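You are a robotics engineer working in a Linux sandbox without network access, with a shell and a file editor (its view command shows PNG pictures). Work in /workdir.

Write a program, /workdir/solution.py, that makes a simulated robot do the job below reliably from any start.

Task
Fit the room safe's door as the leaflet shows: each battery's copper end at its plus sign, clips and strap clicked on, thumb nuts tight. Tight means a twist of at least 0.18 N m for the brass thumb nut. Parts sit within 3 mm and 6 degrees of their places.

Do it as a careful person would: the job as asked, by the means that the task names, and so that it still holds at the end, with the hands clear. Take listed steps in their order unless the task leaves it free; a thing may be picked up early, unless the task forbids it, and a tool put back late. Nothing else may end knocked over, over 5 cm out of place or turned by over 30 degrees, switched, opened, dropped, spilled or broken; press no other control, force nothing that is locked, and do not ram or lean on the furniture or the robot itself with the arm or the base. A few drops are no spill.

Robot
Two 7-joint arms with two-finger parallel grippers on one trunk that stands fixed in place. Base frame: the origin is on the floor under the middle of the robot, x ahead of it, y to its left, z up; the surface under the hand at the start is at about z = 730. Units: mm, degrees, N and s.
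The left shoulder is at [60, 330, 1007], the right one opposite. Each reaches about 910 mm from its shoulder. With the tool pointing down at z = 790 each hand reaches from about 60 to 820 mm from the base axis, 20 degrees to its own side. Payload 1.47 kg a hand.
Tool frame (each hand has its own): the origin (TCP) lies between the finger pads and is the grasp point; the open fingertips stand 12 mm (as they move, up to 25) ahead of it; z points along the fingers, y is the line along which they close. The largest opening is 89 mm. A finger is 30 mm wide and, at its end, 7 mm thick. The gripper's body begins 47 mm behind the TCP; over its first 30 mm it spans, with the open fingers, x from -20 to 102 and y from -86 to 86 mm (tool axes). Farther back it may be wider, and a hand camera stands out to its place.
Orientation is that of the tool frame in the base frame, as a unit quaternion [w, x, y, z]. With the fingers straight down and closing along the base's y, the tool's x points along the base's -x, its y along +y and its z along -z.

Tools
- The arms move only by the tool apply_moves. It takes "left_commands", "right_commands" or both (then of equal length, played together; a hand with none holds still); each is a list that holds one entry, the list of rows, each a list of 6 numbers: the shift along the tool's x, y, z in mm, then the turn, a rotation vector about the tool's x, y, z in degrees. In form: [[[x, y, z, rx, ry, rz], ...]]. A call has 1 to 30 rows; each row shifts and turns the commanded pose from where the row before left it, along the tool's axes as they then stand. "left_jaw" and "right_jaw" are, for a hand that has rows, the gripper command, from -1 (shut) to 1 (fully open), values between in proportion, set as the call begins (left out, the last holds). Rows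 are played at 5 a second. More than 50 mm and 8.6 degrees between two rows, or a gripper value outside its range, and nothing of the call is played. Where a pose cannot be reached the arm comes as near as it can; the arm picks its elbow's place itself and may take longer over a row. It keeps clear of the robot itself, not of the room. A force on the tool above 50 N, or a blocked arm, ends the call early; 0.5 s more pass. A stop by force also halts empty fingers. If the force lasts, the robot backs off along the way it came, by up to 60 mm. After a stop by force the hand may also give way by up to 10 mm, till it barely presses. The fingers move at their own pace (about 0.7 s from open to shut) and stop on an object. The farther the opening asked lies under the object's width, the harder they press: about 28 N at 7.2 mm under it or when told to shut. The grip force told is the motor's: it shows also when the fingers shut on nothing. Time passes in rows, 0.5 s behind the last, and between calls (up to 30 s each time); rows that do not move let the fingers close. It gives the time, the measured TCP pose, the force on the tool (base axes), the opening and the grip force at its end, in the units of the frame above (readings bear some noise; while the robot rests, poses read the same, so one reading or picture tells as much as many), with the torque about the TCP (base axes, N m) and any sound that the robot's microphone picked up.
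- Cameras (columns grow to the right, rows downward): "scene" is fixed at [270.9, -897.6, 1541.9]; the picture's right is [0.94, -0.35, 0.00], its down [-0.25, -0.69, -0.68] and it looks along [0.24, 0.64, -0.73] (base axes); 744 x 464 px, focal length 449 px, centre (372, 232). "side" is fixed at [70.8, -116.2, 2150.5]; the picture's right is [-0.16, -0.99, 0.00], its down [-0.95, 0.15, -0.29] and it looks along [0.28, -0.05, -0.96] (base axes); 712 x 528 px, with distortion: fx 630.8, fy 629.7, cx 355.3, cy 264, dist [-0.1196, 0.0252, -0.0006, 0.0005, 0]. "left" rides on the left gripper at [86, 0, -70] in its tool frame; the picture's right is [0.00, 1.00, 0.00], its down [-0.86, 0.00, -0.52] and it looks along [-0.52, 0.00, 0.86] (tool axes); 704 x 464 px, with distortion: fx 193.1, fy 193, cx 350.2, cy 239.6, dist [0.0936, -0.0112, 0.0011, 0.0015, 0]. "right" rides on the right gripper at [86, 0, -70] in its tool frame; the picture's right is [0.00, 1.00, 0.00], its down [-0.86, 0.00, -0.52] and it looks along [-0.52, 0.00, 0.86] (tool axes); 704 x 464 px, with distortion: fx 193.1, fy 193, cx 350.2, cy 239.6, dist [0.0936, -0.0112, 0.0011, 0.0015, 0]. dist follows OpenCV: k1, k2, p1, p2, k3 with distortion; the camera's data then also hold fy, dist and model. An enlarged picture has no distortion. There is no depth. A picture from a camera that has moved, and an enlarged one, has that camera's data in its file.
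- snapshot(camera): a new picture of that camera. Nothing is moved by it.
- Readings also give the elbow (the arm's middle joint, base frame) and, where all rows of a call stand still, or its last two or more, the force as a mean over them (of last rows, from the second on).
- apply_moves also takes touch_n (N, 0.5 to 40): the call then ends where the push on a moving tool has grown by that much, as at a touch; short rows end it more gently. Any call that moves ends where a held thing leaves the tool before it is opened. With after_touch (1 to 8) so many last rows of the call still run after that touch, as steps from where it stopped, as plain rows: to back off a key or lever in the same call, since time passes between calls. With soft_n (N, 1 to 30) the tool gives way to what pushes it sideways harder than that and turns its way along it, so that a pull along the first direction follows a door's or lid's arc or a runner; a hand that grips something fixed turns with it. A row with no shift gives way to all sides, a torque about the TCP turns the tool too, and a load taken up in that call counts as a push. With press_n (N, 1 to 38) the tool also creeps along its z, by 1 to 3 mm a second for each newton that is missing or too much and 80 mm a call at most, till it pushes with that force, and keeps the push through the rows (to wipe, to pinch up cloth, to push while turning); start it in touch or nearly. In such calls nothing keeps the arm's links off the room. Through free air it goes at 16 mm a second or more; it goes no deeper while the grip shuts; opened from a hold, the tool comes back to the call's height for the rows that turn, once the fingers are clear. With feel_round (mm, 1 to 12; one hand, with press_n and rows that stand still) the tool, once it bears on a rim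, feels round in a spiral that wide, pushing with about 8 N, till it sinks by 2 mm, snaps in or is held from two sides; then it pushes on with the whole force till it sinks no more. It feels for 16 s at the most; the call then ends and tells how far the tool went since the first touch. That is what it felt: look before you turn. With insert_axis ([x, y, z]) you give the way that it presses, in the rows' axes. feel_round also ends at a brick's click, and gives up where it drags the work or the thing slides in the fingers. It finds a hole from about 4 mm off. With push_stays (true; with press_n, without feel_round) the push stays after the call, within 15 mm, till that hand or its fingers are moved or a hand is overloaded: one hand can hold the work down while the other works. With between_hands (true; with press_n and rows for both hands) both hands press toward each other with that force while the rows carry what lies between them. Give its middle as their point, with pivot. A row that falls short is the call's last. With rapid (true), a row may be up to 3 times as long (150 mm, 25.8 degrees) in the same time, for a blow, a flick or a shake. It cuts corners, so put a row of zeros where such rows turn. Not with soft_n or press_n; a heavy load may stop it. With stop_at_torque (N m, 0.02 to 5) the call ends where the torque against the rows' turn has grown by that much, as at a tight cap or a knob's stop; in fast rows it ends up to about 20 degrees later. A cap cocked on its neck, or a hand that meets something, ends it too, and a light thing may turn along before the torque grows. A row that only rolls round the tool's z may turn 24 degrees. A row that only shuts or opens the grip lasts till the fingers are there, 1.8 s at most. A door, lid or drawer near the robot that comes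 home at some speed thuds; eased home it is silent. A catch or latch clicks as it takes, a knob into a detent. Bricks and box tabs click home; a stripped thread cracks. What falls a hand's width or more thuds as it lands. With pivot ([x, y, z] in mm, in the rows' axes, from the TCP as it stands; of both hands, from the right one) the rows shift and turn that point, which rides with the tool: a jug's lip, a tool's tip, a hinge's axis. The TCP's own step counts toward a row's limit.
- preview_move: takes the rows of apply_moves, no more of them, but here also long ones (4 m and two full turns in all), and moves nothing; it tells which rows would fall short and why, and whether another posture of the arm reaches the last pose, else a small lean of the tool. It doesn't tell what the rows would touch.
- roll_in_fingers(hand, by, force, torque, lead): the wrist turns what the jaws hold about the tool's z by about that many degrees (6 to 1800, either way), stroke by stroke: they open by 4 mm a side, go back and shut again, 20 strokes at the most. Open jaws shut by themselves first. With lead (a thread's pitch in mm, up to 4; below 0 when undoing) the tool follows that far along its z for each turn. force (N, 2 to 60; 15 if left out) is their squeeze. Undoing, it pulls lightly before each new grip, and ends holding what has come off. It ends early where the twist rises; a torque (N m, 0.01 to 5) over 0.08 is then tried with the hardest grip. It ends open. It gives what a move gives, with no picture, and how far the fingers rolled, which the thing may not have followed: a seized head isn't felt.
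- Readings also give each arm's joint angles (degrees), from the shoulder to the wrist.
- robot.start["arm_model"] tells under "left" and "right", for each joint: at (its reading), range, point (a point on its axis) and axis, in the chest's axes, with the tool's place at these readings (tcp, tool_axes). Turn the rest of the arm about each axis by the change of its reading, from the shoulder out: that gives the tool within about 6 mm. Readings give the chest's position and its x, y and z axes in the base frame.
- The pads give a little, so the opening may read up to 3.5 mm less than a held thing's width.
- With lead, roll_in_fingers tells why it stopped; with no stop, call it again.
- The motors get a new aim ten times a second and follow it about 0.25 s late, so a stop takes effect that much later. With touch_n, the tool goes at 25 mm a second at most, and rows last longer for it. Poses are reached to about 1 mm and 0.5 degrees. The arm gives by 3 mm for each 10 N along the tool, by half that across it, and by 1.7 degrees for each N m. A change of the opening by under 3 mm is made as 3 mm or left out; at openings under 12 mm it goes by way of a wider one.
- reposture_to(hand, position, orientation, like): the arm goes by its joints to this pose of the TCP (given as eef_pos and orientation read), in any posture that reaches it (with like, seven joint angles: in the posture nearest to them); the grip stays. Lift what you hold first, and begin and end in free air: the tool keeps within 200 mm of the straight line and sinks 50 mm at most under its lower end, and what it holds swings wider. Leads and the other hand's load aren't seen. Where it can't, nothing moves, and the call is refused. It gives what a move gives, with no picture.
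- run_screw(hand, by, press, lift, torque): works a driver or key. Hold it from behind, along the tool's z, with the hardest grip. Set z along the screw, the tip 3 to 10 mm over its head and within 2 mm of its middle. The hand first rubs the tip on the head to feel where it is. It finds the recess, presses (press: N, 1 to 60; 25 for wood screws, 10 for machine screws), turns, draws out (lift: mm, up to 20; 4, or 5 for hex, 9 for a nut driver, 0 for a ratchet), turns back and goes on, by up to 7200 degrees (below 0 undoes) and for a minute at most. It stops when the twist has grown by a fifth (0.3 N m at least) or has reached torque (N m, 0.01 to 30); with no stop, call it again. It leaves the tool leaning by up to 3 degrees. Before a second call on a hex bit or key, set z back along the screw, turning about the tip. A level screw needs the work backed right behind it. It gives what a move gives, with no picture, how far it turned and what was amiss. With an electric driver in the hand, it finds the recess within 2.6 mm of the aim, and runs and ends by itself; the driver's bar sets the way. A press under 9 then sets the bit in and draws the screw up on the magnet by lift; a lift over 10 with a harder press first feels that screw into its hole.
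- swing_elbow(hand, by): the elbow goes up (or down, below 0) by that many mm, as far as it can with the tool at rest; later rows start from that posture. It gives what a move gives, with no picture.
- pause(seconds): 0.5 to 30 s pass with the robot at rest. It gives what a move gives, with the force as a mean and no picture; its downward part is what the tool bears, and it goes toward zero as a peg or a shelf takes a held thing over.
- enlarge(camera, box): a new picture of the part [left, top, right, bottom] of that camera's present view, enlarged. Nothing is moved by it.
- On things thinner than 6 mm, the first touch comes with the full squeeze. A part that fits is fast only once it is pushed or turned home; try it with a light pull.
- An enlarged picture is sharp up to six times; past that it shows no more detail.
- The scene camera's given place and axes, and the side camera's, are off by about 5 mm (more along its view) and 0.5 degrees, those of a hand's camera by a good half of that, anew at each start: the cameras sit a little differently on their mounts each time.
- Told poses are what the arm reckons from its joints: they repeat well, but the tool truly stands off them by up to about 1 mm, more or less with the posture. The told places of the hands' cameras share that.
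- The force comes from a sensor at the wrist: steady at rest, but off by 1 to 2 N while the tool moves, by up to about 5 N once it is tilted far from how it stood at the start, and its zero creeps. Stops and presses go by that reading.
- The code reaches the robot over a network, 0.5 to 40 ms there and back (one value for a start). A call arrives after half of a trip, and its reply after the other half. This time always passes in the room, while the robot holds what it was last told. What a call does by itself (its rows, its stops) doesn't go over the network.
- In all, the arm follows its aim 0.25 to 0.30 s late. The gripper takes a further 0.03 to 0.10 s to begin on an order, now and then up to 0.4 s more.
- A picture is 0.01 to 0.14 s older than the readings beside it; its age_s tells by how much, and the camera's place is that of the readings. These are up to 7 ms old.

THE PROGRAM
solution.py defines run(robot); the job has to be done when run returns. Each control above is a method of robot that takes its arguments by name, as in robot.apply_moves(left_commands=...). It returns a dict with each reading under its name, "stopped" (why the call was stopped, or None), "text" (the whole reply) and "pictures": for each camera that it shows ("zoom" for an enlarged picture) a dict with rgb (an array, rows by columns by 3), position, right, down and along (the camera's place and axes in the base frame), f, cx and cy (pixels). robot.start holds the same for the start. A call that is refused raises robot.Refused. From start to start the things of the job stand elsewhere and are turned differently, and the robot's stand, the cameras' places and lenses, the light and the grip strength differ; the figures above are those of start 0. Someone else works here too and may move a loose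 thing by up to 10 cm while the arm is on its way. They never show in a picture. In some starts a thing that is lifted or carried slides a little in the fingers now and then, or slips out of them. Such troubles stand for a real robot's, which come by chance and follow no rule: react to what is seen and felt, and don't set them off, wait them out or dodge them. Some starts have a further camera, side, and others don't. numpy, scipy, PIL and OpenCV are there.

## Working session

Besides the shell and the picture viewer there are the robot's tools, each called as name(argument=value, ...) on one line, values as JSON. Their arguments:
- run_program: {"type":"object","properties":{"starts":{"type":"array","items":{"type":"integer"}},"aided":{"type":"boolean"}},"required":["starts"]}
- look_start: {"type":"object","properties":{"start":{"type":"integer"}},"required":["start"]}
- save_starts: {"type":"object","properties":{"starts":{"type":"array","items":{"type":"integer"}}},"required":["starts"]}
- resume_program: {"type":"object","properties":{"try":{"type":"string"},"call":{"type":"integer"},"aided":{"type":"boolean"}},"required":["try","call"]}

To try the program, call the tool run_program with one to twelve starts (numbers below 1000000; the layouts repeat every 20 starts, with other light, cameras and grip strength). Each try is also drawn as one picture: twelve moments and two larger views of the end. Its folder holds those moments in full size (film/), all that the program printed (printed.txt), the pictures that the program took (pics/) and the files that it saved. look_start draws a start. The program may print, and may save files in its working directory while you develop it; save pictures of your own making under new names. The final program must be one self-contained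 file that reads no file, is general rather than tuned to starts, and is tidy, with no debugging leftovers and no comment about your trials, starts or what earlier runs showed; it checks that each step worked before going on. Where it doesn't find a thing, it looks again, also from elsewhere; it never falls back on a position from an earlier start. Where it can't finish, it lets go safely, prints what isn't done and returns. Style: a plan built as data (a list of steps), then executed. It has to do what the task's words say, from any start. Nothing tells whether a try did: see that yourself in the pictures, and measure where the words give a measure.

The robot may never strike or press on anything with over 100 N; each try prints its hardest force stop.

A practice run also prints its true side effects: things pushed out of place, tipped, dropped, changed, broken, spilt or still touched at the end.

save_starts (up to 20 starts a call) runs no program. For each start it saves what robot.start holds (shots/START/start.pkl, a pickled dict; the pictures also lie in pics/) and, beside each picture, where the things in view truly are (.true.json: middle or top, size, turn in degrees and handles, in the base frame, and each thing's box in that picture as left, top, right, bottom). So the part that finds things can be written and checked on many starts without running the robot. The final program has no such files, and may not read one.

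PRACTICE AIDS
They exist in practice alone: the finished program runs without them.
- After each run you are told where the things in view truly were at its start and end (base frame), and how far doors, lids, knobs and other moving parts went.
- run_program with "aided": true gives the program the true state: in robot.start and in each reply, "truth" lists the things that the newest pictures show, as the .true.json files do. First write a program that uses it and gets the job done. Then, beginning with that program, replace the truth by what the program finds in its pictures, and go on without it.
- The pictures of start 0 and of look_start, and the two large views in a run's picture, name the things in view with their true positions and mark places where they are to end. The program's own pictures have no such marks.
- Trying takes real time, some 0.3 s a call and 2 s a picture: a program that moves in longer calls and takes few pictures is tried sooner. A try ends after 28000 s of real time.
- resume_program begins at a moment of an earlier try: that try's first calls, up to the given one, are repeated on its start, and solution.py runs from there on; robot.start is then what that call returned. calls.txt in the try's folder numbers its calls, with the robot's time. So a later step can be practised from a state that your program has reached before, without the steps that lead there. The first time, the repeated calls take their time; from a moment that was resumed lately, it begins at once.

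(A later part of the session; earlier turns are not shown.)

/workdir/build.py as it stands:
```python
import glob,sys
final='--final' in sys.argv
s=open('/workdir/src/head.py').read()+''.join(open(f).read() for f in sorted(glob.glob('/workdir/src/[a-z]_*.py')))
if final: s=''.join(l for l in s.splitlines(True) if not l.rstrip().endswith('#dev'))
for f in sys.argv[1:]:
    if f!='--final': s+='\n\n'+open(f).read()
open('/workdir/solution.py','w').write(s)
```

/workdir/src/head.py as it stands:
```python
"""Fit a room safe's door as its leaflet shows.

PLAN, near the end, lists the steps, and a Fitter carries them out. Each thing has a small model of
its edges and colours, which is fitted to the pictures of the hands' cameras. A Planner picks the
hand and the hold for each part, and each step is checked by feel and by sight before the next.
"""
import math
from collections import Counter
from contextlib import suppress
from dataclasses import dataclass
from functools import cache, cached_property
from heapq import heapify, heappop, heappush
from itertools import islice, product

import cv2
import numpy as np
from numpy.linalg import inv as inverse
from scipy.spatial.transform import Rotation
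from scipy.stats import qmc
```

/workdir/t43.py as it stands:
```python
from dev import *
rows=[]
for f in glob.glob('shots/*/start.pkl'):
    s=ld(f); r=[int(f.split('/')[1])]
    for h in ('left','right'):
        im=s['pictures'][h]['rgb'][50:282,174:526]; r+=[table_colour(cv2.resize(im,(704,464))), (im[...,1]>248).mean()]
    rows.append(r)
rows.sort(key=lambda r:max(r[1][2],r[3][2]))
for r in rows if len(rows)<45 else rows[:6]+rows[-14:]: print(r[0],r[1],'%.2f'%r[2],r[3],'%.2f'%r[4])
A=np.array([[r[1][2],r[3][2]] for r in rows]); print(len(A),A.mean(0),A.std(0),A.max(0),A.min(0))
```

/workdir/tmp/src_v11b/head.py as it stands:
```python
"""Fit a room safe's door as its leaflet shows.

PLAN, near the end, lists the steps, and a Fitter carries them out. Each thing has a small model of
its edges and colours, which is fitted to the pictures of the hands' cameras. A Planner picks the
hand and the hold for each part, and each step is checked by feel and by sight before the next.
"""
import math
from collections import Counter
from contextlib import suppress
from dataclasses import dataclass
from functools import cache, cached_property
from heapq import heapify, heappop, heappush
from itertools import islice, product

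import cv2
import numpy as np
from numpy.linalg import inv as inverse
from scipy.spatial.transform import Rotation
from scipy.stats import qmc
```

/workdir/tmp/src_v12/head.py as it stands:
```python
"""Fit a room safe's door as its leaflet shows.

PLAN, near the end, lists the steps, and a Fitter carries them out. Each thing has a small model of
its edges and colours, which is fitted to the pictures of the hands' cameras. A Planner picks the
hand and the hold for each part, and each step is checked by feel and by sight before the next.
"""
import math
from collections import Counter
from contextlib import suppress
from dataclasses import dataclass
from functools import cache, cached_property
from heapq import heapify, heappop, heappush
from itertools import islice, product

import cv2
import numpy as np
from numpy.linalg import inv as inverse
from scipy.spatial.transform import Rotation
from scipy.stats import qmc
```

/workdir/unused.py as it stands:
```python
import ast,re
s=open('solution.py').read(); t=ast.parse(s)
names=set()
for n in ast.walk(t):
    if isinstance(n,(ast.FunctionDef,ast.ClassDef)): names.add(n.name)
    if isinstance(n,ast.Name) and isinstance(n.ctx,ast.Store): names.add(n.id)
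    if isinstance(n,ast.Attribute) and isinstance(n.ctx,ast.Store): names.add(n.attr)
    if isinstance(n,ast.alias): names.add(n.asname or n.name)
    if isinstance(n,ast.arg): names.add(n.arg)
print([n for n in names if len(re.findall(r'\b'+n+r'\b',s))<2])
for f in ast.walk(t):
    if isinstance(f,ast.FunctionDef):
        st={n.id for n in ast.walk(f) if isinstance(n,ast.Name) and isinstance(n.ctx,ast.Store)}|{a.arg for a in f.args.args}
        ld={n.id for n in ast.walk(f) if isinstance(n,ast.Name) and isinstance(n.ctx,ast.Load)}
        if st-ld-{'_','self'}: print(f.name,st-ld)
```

save_starts(starts=[1060,1061,1062,1063,1064,1065,1066,1067,1068,1069,1070,1071,1072,1073,1074,1075,1076,1077,1078,1079])

```text
shots/1060: start.pkl, pics/000_scene.true.json, pics/000_right.true.json, pics/000_left.true.json, pics/000_side.true.json
shots/1061: start.pkl, pics/000_scene.true.json, pics/000_right.true.json, pics/000_left.true.json, pics/000_side.true.json
shots/1062: start.pkl, pics/000_scene.true.json, pics/000_right.true.json, pics/000_left.true.json, pics/000_side.true.json
shots/1063: start.pkl, pics/000_scene.true.json, pics/000_right.true.json, pics/000_left.true.json, pics/000_side.true.json
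shots/1064: start.pkl, pics/000_scene.true.json, pics/000_right.true.json, pics/000_left.true.json, pics/000_side.true.json
shots/1065: start.pkl, pics/000_scene.true.json, pics/000_right.true.json, pics/000_left.true.json, pics/000_side.true.json
shots/1066: start.pkl, pics/000_scene.true.json, pics/000_right.true.json, pics/000_left.true.json, pics/000_side.true.json
shots/1067: start.pkl, pics/000_scene.true.json, pics/000_right.true.json, pics/000_left.true.json, pics/000_side.true.json
shots/1068: start.pkl, pics/000_scene.true.json, pics/000_right.true.json, pics/000_left.true.json, pics/000_side.true.json
shots/1069: start.pkl, pics/000_scene.true.json, pics/000_right.true.json, pics/000_left.true.json, pics/000_side.true.json
shots/1070: start.pkl, pics/000_scene.true.json, pics/000_right.true.json, pics/000_left.true.json, pics/000_side.true.json
shots/1071: start.pkl, pics/000_scene.true.json, pics/000_right.true.json, pics/000_left.true.json, pics/000_side.true.json
shots/1072: start.pkl, pics/000_scene.true.json, pics/000_right.true.json, pics/000_left.true.json, pics/000_side.true.json
shots/1073: start.pkl, pics/000_scene.true.json, pics/000_right.true.json, pics/000_left.true.json, pics/000_side.true.json
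shots/1074: start.pkl, pics/000_scene.true.json, pics/000_right.true.json, pics/000_left.true.json, pics/000_side.true.json
shots/1075: start.pkl, pics/000_scene.true.json, pics/000_right.true.json, pics/000_left.true.json, pics/000_side.true.json
shots/1076: start.pkl, pics/000_scene.true.json, pics/000_right.true.json, pics/000_left.true.json, pics/000_side.true.json
shots/1077: start.pkl, pics/000_scene.true.json, pics/000_right.true.json, pics/000_left.true.json, pics/000_side.true.json
shots/1078: start.pkl, pics/000_scene.true.json, pics/000_right.true.json, pics/000_left.true.json, pics/000_side.true.json
shots/1079: start.pkl, pics/000_scene.true.json, pics/000_right.true.json, pics/000_left.true.json, pics/000_side.true.json
```

save_starts(starts=[1080,1081,1082,1083,1084,1085,1086,1087,1088,1089,1090,1091,1092,1093,1094,1095,1096,1097,1098,1099])

```text
shots/1080: start.pkl, pics/000_scene.true.json, pics/000_right.true.json, pics/000_left.true.json, pics/000_side.true.json
shots/1081: start.pkl, pics/000_scene.true.json, pics/000_right.true.json, pics/000_left.true.json, pics/000_side.true.json
shots/1082: start.pkl, pics/000_scene.true.json, pics/000_right.true.json, pics/000_left.true.json, pics/000_side.true.json
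shots/1083: start.pkl, pics/000_scene.true.json, pics/000_right.true.json, pics/000_left.true.json, pics/000_side.true.json
shots/1084: start.pkl, pics/000_scene.true.json, pics/000_right.true.json, pics/000_left.true.json, pics/000_side.true.json
shots/1085: start.pkl, pics/000_scene.true.json, pics/000_right.true.json, pics/000_left.true.json, pics/000_side.true.json
shots/1086: start.pkl, pics/000_scene.true.json, pics/000_right.true.json, pics/000_left.true.json, pics/000_side.true.json
shots/1087: start.pkl, pics/000_scene.true.json, pics/000_right.true.json, pics/000_left.true.json, pics/000_side.true.json
shots/1088: start.pkl, pics/000_scene.true.json, pics/000_right.true.json, pics/000_left.true.json, pics/000_side.true.json
shots/1089: start.pkl, pics/000_scene.true.json, pics/000_right.true.json, pics/000_left.true.json, pics/000_side.true.json
shots/1090: start.pkl, pics/000_scene.true.json, pics/000_right.true.json, pics/000_left.true.json, pics/000_side.true.json
shots/1091: start.pkl, pics/000_scene.true.json, pics/000_right.true.json, pics/000_left.true.json, pics/000_side.true.json
shots/1092: start.pkl, pics/000_scene.true.json, pics/000_right.true.json, pics/000_left.true.json, pics/000_side.true.json
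shots/1093: start.pkl, pics/000_scene.true.json, pics/000_right.true.json, pics/000_left.true.json, pics/000_side.true.json
shots/1094: start.pkl, pics/000_scene.true.json, pics/000_right.true.json, pics/000_left.true.json, pics/000_side.true.json
shots/1095: start.pkl, pics/000_scene.true.json, pics/000_right.true.json, pics/000_left.true.json, pics/000_side.true.json
shots/1096: start.pkl, pics/000_scene.true.json, pics/000_right.true.json, pics/000_left.true.json, pics/000_side.true.json
shots/1097: start.pkl, pics/000_scene.true.json, pics/000_right.true.json, pics/000_left.true.json, pics/000_side.true.json
shots/1098: start.pkl, pics/000_scene.true.json, pics/000_right.true.json, pics/000_left.true.json, pics/000_side.true.json
shots/1099: start.pkl, pics/000_scene.true.json, pics/000_right.true.json, pics/000_left.true.json, pics/000_side.true.json
```

```bash
cd /workdir; python t43.py
```

```text
1028 [ 0.02 -0.18  4.78] 0.00 [ 0.03 -0.2   4.82] 0.00
1059 [ 0.03 -0.14  4.82] 0.00 [ 0.05 -0.16  4.76] 0.00
3 [ 0.06 -0.15  4.83] 0.00 [ 0.02 -0.13  4.73] 0.00
14 [ 0.04 -0.12  4.84] 0.00 [ 0.04 -0.13  4.75] 0.00
1061 [ 0.04 -0.17  4.84] 0.00 [ 0.02 -0.18  4.59] 0.00
9 [ 0.05 -0.16  4.82] 0.00 [ 0.08 -0.21  4.87] 0.00
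1067 [ 0.01 -0.13  5.18] 0.01 [ 0.   -0.09  4.98] 0.00
1077 [ 0.04 -0.1   5.13] 0.00 [ 0.03 -0.1   5.18] 0.00
1025 [ 0.02 -0.1   5.18] 0.00 [ 0.03 -0.12  4.94] 0.00
1013 [ 0.04 -0.15  5.18] 0.00 [ 0.04 -0.14  4.94] 0.00
1074 [ 0.06 -0.13  5.19] 0.01 [ 0.08 -0.14  5.05] 0.00
1015 [ 0.04 -0.14  5.2 ] 0.00 [ 0.04 -0.13  4.93] 0.00
1007 [ 0.07 -0.14  4.76] 0.00 [ 0.07 -0.13  5.21] 0.00
1030 [ 0.04 -0.15  5.22] 0.00 [ 0.01 -0.15  4.95] 0.00
1057 [-0.   -0.09  5.23] 0.00 [-0.03 -0.08  5.06] 0.00
1017 [-0.02 -0.11  5.24] 0.00 [ 0.01 -0.13  4.91] 0.00
1073 [ 0.02 -0.12  5.26] 0.00 [ 0.03 -0.13  5.13] 0.00
1050 [ 0.02 -0.12  5.32] 0.00 [ 0.03 -0.15  5.14] 0.00
1092 [-0.02 -0.12  5.32] 0.01 [ 0.   -0.15  4.91] 0.00
17 [-0.02 -0.05  5.39] 0.01 [ 0.02 -0.11  5.08] 0.00
120 [5.   4.89] [0.13 0.13] [5.39 5.21] [4.75 4.53]
```

```bash
cd /workdir && ls && diff -r src tmp/src_v12
```

```text
build.py
dev.py
dimfit.py
dn.py
doorfit.py
ed.py
hv.py
lib0.py
lib1.py
mont.py
partfit.py
pics
redoor.py
refit.py
rep.py
rep2.sh
runs
s1.py
s2.py
s3.py
s4.py
s5.py
shots
solution.py
src
start0
t.py
t10.py
t11.py
t12.py
t13.py
t14.py
t15.py
t16.py
t17.py
t18.py
t19.py
t2.py
t20.py
t21.py
t22.py
t23.py
t24.py
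t25.py
t26.py
t27.py
t28.py
t29.py
t3.py
t30.py
t31.py
t32.py
t33.py
t34.py
t35.py
t36.py
t37.py
t38.py
t39.py
t4.py
t40.py
t41.py
t42.py
t43.py
t5.py
t6.py
t7.py
t8.py
t8b.py
t9.py
tmem.py
tmp
truth.py
unused.py
x_collect.py
x_dev.py
x_drop.py
x_flip.py
x_nut.py
x_survey.py
x_tmp.py
x_tumble.py
diff -r src/d_vision.py tmp/src_v12/d_vision.py
262d261
< GLARE = (0.0, 0.055, 0.1)  # What is burnt out to white in a picture goes with all the pale paints.
286,288c285
<     colour -= cv2.resize(table, colour.shape[1::-1]).astype(np.float32)
<     colour[(picture.rgb[..., 1] > 248) & (colour[..., 1] > GLARE[1])] = GLARE
<     return colour
---
>     return colour - cv2.resize(table, colour.shape[1::-1]).astype(np.float32)
```

```bash
cd /workdir && python build.py --final && awk 'length>110' solution.py; python unused.py; wc -l solution.py; grep -n "#dev\|open(\|pickle\|import " solution.py; cp solution.py tmp/final_v13.py; cp -r src tmp/src_v13
```

```text
['__post_init__', '__lt__']
2364 solution.py
7:import math
8:from collections import Counter
9:from contextlib import suppress
10:from dataclasses import dataclass
11:from functools import cache, cached_property
12:from heapq import heapify, heappop, heappush
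13:from itertools import islice, product
15:import cv2
16:import numpy as np
17:from numpy.linalg import inv as inverse
18:from scipy.spatial.transform import Rotation
19:from scipy.stats import qmc
```

run_program(starts=[98,99,100,101,102,103])

```text
start 98: the program ran to its end; ended at 833 s after 378 calls; force stops 0; side effects: none; picture: runs/041_start98/film.png
truly, at the start (base frame, mm): safe door middle [493.0, -159.0, 750.0], turned -90.0 degrees; locking bar middle [410.0, -621.0, 745.0], turned 80.0 degrees; locking bar middle [573.0, -387.0, 745.0], turned 174.0 degrees; yoke middle [644.0, -206.0, 738.0], turned 151.0 degrees; large gear middle [427.0, 194.0, 738.0], turned -35.0 degrees; small gear middle [429.0, 293.0, 738.0], turned 23.0 degrees; worm motor middle [344.0, -49.0, 740.0], turned -120.0 degrees; circuit board middle [694.0, 302.0, 739.0], turned -28.0 degrees; key barrel middle [367.0, 50.0, 743.0], turned -169.0 degrees; double-a battery middle [505.0, 96.0, 743.0], turned -113.0 degrees; double-a battery middle [560.0, 199.0, 737.0], turned -18.0 degrees; double-a battery middle [652.0, 56.0, 737.0], turned -74.0 degrees; double-a battery middle [719.0, 97.0, 737.0], turned -43.0 degrees; gear bridge middle [403.0, -462.0, 738.0], turned -10.0 degrees; guide clip middle [333.0, -531.0, 737.0], turned -112.0 degrees; guide clip middle [577.0, -435.0, 737.0], turned 109.0 degrees
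truly, at the end (base frame, mm): safe door middle [493.0, -159.0, 750.0], turned -90.0 degrees; locking bar middle [541.0, -278.0, 754.0], turned -90.0 degrees; locking bar middle [445.0, -279.0, 754.0], turned -90.0 degrees; yoke middle [494.0, -237.0, 765.0], turned 90.0 degrees; large gear middle [497.0, -185.0, 745.0], turned -69.0 degrees; small gear middle [460.0, -184.0, 745.0], turned -42.0 degrees; worm motor middle [528.0, -155.0, 745.0], turned -90.0 degrees; circuit board middle [443.0, -131.0, 750.0], turned -90.0 degrees; key barrel middle [565.0, -113.0, 748.0], turned 160.0 degrees; double-a battery middle [482.0, -54.0, 744.0], turned -90.0 degrees; double-a battery middle [504.0, -55.0, 744.0], turned 90.0 degrees; double-a battery middle [527.0, -54.0, 744.0], turned -90.0 degrees; double-a battery middle [461.0, -54.0, 744.0], turned 90.0 degrees; gear bridge middle [493.0, -185.0, 765.0], turned 90.0 degrees; guide clip middle [445.0, -288.0, 755.0], turned 90.0 degrees; guide clip middle [541.0, -288.0, 755.0], turned -90.0 degrees
first locking bar: the locking bar isn't where it was
The safe's door is fitted.

start 99: the program ran to its end; ended at 1193 s after 490 calls; force stops 0; side effects: none; picture: runs/041_start99/film.png
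truly, at the start (base frame, mm): safe door middle [381.0, -293.0, 750.0], turned -88.0 degrees; locking bar middle [233.0, -521.0, 745.0], turned -67.0 degrees; locking bar middle [482.0, -743.0, 745.0], turned 100.0 degrees; yoke middle [346.0, -721.0, 738.0], turned -96.0 degrees; large gear middle [232.0, -248.0, 738.0], turned 63.0 degrees; small gear middle [226.0, -89.0, 738.0], turned 168.0 degrees; worm motor middle [292.0, 141.0, 740.0], turned 147.0 degrees; circuit board middle [424.0, 135.0, 739.0], turned 85.0 degrees; key barrel middle [519.0, -124.0, 743.0], turned -7.0 degrees; double-a battery middle [249.0, 40.0, 737.0], turned -55.0 degrees; double-a battery middle [509.0, -80.0, 737.0], turned 0.0 degrees; double-a battery middle [375.0, -73.0, 743.0], turned -103.0 degrees; double-a battery middle [585.0, -10.0, 737.0], turned 130.0 degrees; gear bridge middle [438.0, -512.0, 738.0], turned -86.0 degrees; guide clip middle [239.0, -816.0, 737.0], turned 108.0 degrees; guide clip middle [313.0, -792.0, 737.0], turned -123.0 degrees
truly, at the end (base frame, mm): safe door middle [381.0, -293.0, 750.0], turned -88.0 degrees; locking bar middle [338.0, -413.0, 754.0], turned -88.0 degrees; locking bar middle [434.0, -410.0, 754.0], turned -88.0 degrees; yoke middle [384.0, -370.0, 765.0], turned -88.0 degrees; large gear middle [387.0, -318.0, 745.0], turned 88.0 degrees; small gear middle [349.0, -319.0, 745.0], turned 102.0 degrees; worm motor middle [415.0, -288.0, 745.0], turned -88.0 degrees; circuit board middle [330.0, -266.0, 750.0], turned -88.0 degrees; key barrel middle [452.0, -244.0, 748.0], turned -35.0 degrees; double-a battery middle [411.0, -187.0, 744.0], turned -88.0 degrees; double-a battery middle [367.0, -188.0, 744.0], turned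 -88.0 degrees; double-a battery middle [344.0, -189.0, 744.0], turned 92.0 degrees; double-a battery middle [389.0, -188.0, 744.0], turned 92.0 degrees; gear bridge middle [382.0, -318.0, 765.0], turned -88.0 degrees; guide clip middle [434.0, -419.0, 755.0], turned 92.0 degrees; guide clip middle [338.0, -423.0, 755.0], turned -88.0 degrees
first locking bar: the right arm didn't get there (stopped in row 5 (right hand): the held thing left the tool; the commanded pose is now the measured one)
yoke: the right arm didn't get there (stopped in row 5 (right hand): the held thing left the tool; the commanded pose is now the measured one)
large gear: the right arm didn't get there (stopped in row 7 (right hand): the held thing left the tool; the commanded pose is now the measured one)
battery 4: the right arm didn't get there (stopped in row 5 (right hand): the held thing left the tool; the commanded pose is now the measured one)
The safe's door is fitted.

start 100: the program ran to its end; ended at 832 s after 376 calls; force stops 0; side effects: none; picture: runs/041_start100/film.png
truly, at the start (base frame, mm): safe door middle [603.0, -200.0, 750.0], turned 95.0 degrees; locking bar middle [407.0, -270.0, 745.0], turned -63.0 degrees; locking bar middle [434.0, -426.0, 745.0], turned 65.0 degrees; yoke middle [809.0, -483.0, 738.0], turned -15.0 degrees; large gear middle [415.0, 87.0, 738.0], turned -26.0 degrees; small gear middle [510.0, 1.0, 738.0], turned 5.0 degrees; worm motor middle [435.0, 175.0, 740.0], turned -50.0 degrees; circuit board middle [524.0, 225.0, 739.0], turned 68.0 degrees; key barrel middle [452.0, -67.0, 743.0], turned 34.0 degrees; double-a battery middle [604.0, 15.0, 743.0], turned -87.0 degrees; double-a battery middle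 [637.0, 17.0, 743.0], turned -87.0 degrees; double-a battery middle [508.0, 101.0, 737.0], turned -3.0 degrees; double-a battery middle [745.0, 127.0, 737.0], turned -19.0 degrees; gear bridge middle [587.0, -561.0, 738.0], turned 67.0 degrees; guide clip middle [436.0, -540.0, 737.0], turned 1.0 degrees; guide clip middle [523.0, -659.0, 737.0], turned -106.0 degrees
truly, at the end (base frame, mm): safe door middle [603.0, -200.0, 750.0], turned 95.0 degrees; locking bar middle [545.0, -85.0, 754.0], turned 95.0 degrees; locking bar middle [641.0, -78.0, 754.0], turned 95.0 degrees; yoke middle [597.0, -122.0, 765.0], turned 95.0 degrees; large gear middle [597.0, -175.0, 745.0], turned -77.0 degrees; small gear middle [633.0, -172.0, 745.0], turned -27.0 degrees; worm motor middle [569.0, -206.0, 745.0], turned 95.0 degrees; circuit board middle [655.0, -224.0, 750.0], turned 95.0 degrees; key barrel middle [535.0, -252.0, 748.0], turned 5.0 degrees; double-a battery middle [600.0, -305.0, 744.0], turned -85.0 degrees; double-a battery middle [645.0, -301.0, 744.0], turned -85.0 degrees; double-a battery middle [579.0, -307.0, 744.0], turned 95.0 degrees; double-a battery middle [622.0, -303.0, 744.0], turned 95.0 degrees; gear bridge middle [601.0, -175.0, 765.0], turned 95.0 degrees; guide clip middle [544.0, -76.0, 755.0], turned 95.0 degrees; guide clip middle [640.0, -68.0, 755.0], turned 95.0 degrees
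The safe's door is fitted.

start 101: the program ran to its end; ended at 892 s after 397 calls; force stops 0; side effects: none; picture: runs/041_start101/film.png
truly, at the start (base frame, mm): safe door middle [437.0, -167.0, 750.0], turned -177.0 degrees; locking bar middle [319.0, -688.0, 745.0], turned 151.0 degrees; locking bar middle [412.0, -310.0, 745.0], turned -174.0 degrees; yoke middle [491.0, -545.0, 738.0], turned 50.0 degrees; large gear middle [318.0, 123.0, 738.0], turned 152.0 degrees; small gear middle [414.0, 108.0, 738.0], turned 50.0 degrees; worm motor middle [350.0, 232.0, 740.0], turned 110.0 degrees; circuit board middle [476.0, 238.0, 739.0], turned 91.0 degrees; key barrel middle [388.0, 160.0, 743.0], turned 73.0 degrees; double-a battery middle [354.0, -7.0, 737.0], turned -84.0 degrees; double-a battery middle [413.0, 30.0, 737.0], turned 141.0 degrees; double-a battery middle [662.0, 67.0, 737.0], turned -63.0 degrees; double-a battery middle [503.0, -22.0, 737.0], turned -33.0 degrees; gear bridge middle [529.0, -380.0, 738.0], turned -89.0 degrees; guide clip middle [334.0, -499.0, 737.0], turned 119.0 degrees; guide clip middle [484.0, -646.0, 737.0], turned -97.0 degrees
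truly, at the end (base frame, mm): safe door middle [437.0, -167.0, 750.0], turned -177.0 degrees; locking bar middle [316.0, -125.0, 754.0], turned -177.0 degrees; locking bar middle [320.0, -221.0, 754.0], turned -177.0 degrees; yoke middle [360.0, -171.0, 765.0], turned -177.0 degrees; large gear middle [411.0, -172.0, 745.0], turned 114.0 degrees; small gear middle [410.0, -135.0, 745.0], turned 35.0 degrees; worm motor middle [442.0, -201.0, 745.0], turned -177.0 degrees; circuit board middle [463.0, -116.0, 750.0], turned -177.0 degrees; key barrel middle [487.0, -237.0, 748.0], turned 15.0 degrees; double-a battery middle [540.0, -150.0, 744.0], turned -177.0 degrees; double-a battery middle [542.0, -195.0, 744.0], turned -177.0 degrees; double-a battery middle [539.0, -128.0, 744.0], turned 3.0 degrees; double-a battery middle [541.0, -172.0, 744.0], turned 3.0 degrees; gear bridge middle [411.0, -167.0, 765.0], turned 2.0 degrees; guide clip middle [311.0, -221.0, 755.0], turned -177.0 degrees; guide clip middle [306.0, -126.0, 755.0], turned 3.0 degrees
first clip: the clip isn't where it was
battery strap: the strap has slid in the fingers
The safe's door is fitted.

start 102: the program ran to its end; ended at 777 s after 360 calls; force stops 0; side effects: none; picture: runs/041_start102/film.png
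truly, at the start (base frame, mm): safe door middle [468.0, -217.0, 750.0], turned -99.0 degrees; locking bar middle [477.0, -497.0, 745.0], turned -70.0 degrees; locking bar middle [411.0, -502.0, 745.0], turned -107.0 degrees; yoke middle [735.0, -559.0, 738.0], turned 151.0 degrees; large gear middle [368.0, 243.0, 738.0], turned 5.0 degrees; small gear middle [372.0, -8.0, 738.0], turned 152.0 degrees; worm motor middle [668.0, -118.0, 740.0], turned 82.0 degrees; circuit board middle [451.0, 211.0, 739.0], turned 13.0 degrees; key barrel middle [395.0, 86.0, 743.0], turned -55.0 degrees; double-a battery middle [561.0, 118.0, 737.0], turned -163.0 degrees; double-a battery middle [449.0, 32.0, 737.0], turned 0.0 degrees; double-a battery middle [589.0, 53.0, 743.0], turned -90.0 degrees; double-a battery middle [631.0, -35.0, 737.0], turned 8.0 degrees; gear bridge middle [537.0, -533.0, 738.0], turned -3.0 degrees; guide clip middle [339.0, -564.0, 737.0], turned -174.0 degrees; guide clip middle [449.0, -598.0, 737.0], turned 49.0 degrees
truly, at the end (base frame, mm): safe door middle [468.0, -217.0, 750.0], turned -99.0 degrees; locking bar middle [497.0, -343.0, 754.0], turned -99.0 degrees; locking bar middle [403.0, -327.0, 754.0], turned -99.0 degrees; yoke middle [456.0, -294.0, 765.0], turned 81.0 degrees; large gear middle [468.0, -243.0, 745.0], turned -39.0 degrees; small gear middle [432.0, -237.0, 745.0], turned 116.0 degrees; worm motor middle [503.0, -218.0, 745.0], turned -99.0 degrees; circuit board middle [423.0, -182.0, 750.0], turned -99.0 degrees; key barrel middle [546.0, -182.0, 748.0], turned -98.0 degrees; double-a battery middle [473.0, -111.0, 744.0], turned -99.0 degrees; double-a battery middle [517.0, -119.0, 744.0], turned -98.0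 degrees; double-a battery middle [452.0, -109.0, 744.0], turned 81.0 degrees; double-a battery middle [495.0, -116.0, 744.0], turned 82.0 degrees; gear bridge middle [464.0, -242.0, 765.0], turned 81.0 degrees; guide clip middle [496.0, -351.0, 755.0], turned -99.0 degrees; guide clip middle [401.0, -337.0, 755.0], turned 81.0 degrees
The safe's door is fitted.

start 103: the program ran to its end; ended at 1003 s after 455 calls; force stops 0; side effects: none; picture: runs/041_start103/film.png
truly, at the start (base frame, mm): safe door middle [443.0, -259.0, 750.0], turned -90.0 degrees; locking bar middle [315.0, -515.0, 745.0], turned -64.0 degrees; locking bar middle [453.0, -740.0, 745.0], turned -70.0 degrees; yoke middle [444.0, -513.0, 738.0], turned 179.0 degrees; large gear middle [290.0, -128.0, 738.0], turned 75.0 degrees; small gear middle [573.0, -221.0, 738.0], turned 91.0 degrees; worm motor middle [292.0, -198.0, 740.0], turned -7.0 degrees; circuit board middle [392.0, 111.0, 739.0], turned -55.0 degrees; key barrel middle [395.0, -27.0, 743.0], turned -13.0 degrees; double-a battery middle [476.0, 9.0, 743.0], turned -92.0 degrees; double-a battery middle [509.0, 8.0, 743.0], turned -92.0 degrees; double-a battery middle [592.0, -78.0, 737.0], turned 63.0 degrees; double-a battery middle [645.0, 25.0, 737.0], turned -105.0 degrees; gear bridge middle [623.0, -676.0, 738.0], turned 67.0 degrees; guide clip middle [292.0, -603.0, 737.0], turned 80.0 degrees; guide clip middle [354.0, -635.0, 737.0], turned 14.0 degrees
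truly, at the end (base frame, mm): safe door middle [443.0, -260.0, 750.0], turned -90.0 degrees; locking bar middle [394.0, -378.0, 754.0], turned -90.0 degrees; locking bar middle [491.0, -380.0, 754.0], turned -90.0 degrees; yoke middle [442.0, -337.0, 765.0], turned -90.0 degrees; large gear middle [447.0, -285.0, 745.0], turned 60.0 degrees; small gear middle [410.0, -285.0, 745.0], turned 99.0 degrees; worm motor middle [477.0, -256.0, 745.0], turned -90.0 degrees; circuit board middle [393.0, -232.0, 750.0], turned -90.0 degrees; key barrel middle [515.0, -214.0, 748.0], turned -37.0 degrees; double-a battery middle [411.0, -156.0, 744.0], turned 90.0 degrees; double-a battery middle [454.0, -155.0, 744.0], turned 90.0 degrees; double-a battery middle [432.0, -155.0, 744.0], turned -90.0 degrees; double-a battery middle [476.0, -155.0, 744.0], turned -90.0 degrees; gear bridge middle [442.0, -284.0, 765.0], turned 90.0 degrees; guide clip middle [490.0, -389.0, 755.0], turned 90.0 degrees; guide clip middle [394.0, -388.0, 755.0], turned -90.0 degrees
circuit board: the circuit board has slid in the fingers
battery strap: the strap didn't click on
The safe's door is fitted.
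```

```bash
cd /workdir; ls runs/041_start103 runs/041_start103/film
```

```text
runs/041_start103:
calls.txt
film
film.png
pics
printed.txt
solution.py

runs/041_start103/film:
00_0s.png
01_22s.png
02_79s.png
03_101s.png
04_144s.png
05_179s.png
06_250s.png
07_345s.png
08_478s.png
09_622s.png
10_895s.png
11_1003s.png
```

View /workdir/runs/041_start103/film.png

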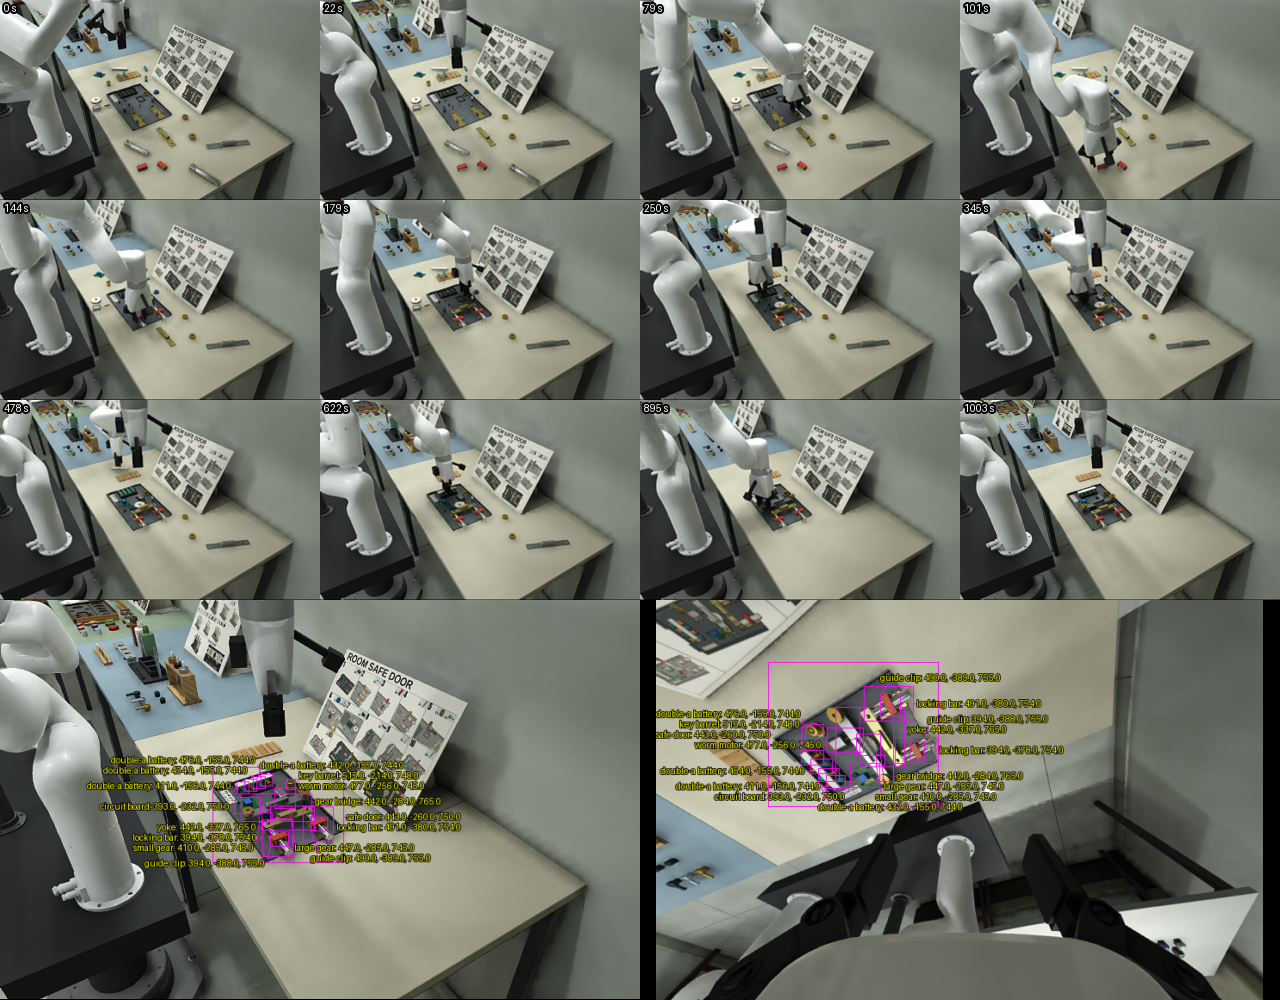

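```bash
cd /workdir && for s in 98 99 100 101 102 103; do ls runs/041_start$s/pics | tail -4 | tr '\n' ' '; echo; done; tail -5 runs/041_start103/calls.txt | cut -c1-220; grep -c . runs/041_start103/calls.txt; grep -n "roll_in" runs/041_start10[13]/calls.txt | cut -c1-260; cat mont.py
```

```text
417_zoom.json 417_zoom.png 419_zoom.json 419_zoom.png 
530_zoom.json 530_zoom.png 532_zoom.json 532_zoom.png 
416_zoom.json 416_zoom.png 419_zoom.json 419_zoom.png 
437_zoom.json 437_zoom.png 439_zoom.json 439_zoom.png 
400_zoom.json 400_zoom.png 402_zoom.json 402_zoom.png 
501_zoom.json 501_zoom.png 503_zoom.json 503_zoom.png 
451 995.2 s enlarge
452 1000.2 s apply_moves
453 1000.2 s enlarge
454 1001.5 s apply_moves
455 1003.1 s apply_moves
455
runs/041_start101/calls.txt:365:365 612.9 s roll_in_fingers
runs/041_start101/calls.txt:366:366 672.6 s roll_in_fingers
runs/041_start101/calls.txt:367:367 706.0 s roll_in_fingers
runs/041_start101/calls.txt:385:385 785.6 s roll_in_fingers
runs/041_start101/calls.txt:386:386 844.7 s roll_in_fingers
runs/041_start101/calls.txt:387:387 878.4 s roll_in_fingers
runs/041_start103/calls.txt:421:421 725.1 s roll_in_fingers
runs/041_start103/calls.txt:422:422 784.4 s roll_in_fingers
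runs/041_start103/calls.txt:423:423 816.4 s roll_in_fingers
runs/041_start103/calls.txt:441:441 894.5 s roll_in_fingers
runs/041_start103/calls.txt:442:442 954.8 s roll_in_fingers
runs/041_start103/calls.txt:443:443 989.2 s roll_in_fingers
import sys,cv2,numpy as np
# mont.py out cols scale files...
out=sys.argv[1]; cols=int(sys.argv[2]); sc=float(sys.argv[3]); fs=sys.argv[4:]
rot=False
if fs[0]=='rot': rot=True; fs=fs[1:]
ims=[]
for f in fs:
    im=cv2.imread(f)
    if rot: im=im[::-1,::-1].copy()
    im=cv2.resize(im,None,fx=sc,fy=sc,interpolation=cv2.INTER_AREA if sc<1 else cv2.INTER_CUBIC)
    cv2.putText(im,'/'.join(f.split('/')[-2:])[:-4],(3,14),0,0.45,(0,255,255),1); ims.append(im)
H=max(i.shape[0] for i in ims); W=max(i.shape[1] for i in ims)
rows=(len(ims)+cols-1)//cols
M=np.zeros((rows*H,cols*W,3),np.uint8)
for k,im in enumerate(ims): M[k//cols*H:k//cols*H+im.shape[0],k%cols*W:k%cols*W+im.shape[1]]=im
cv2.imwrite(out,M)
```

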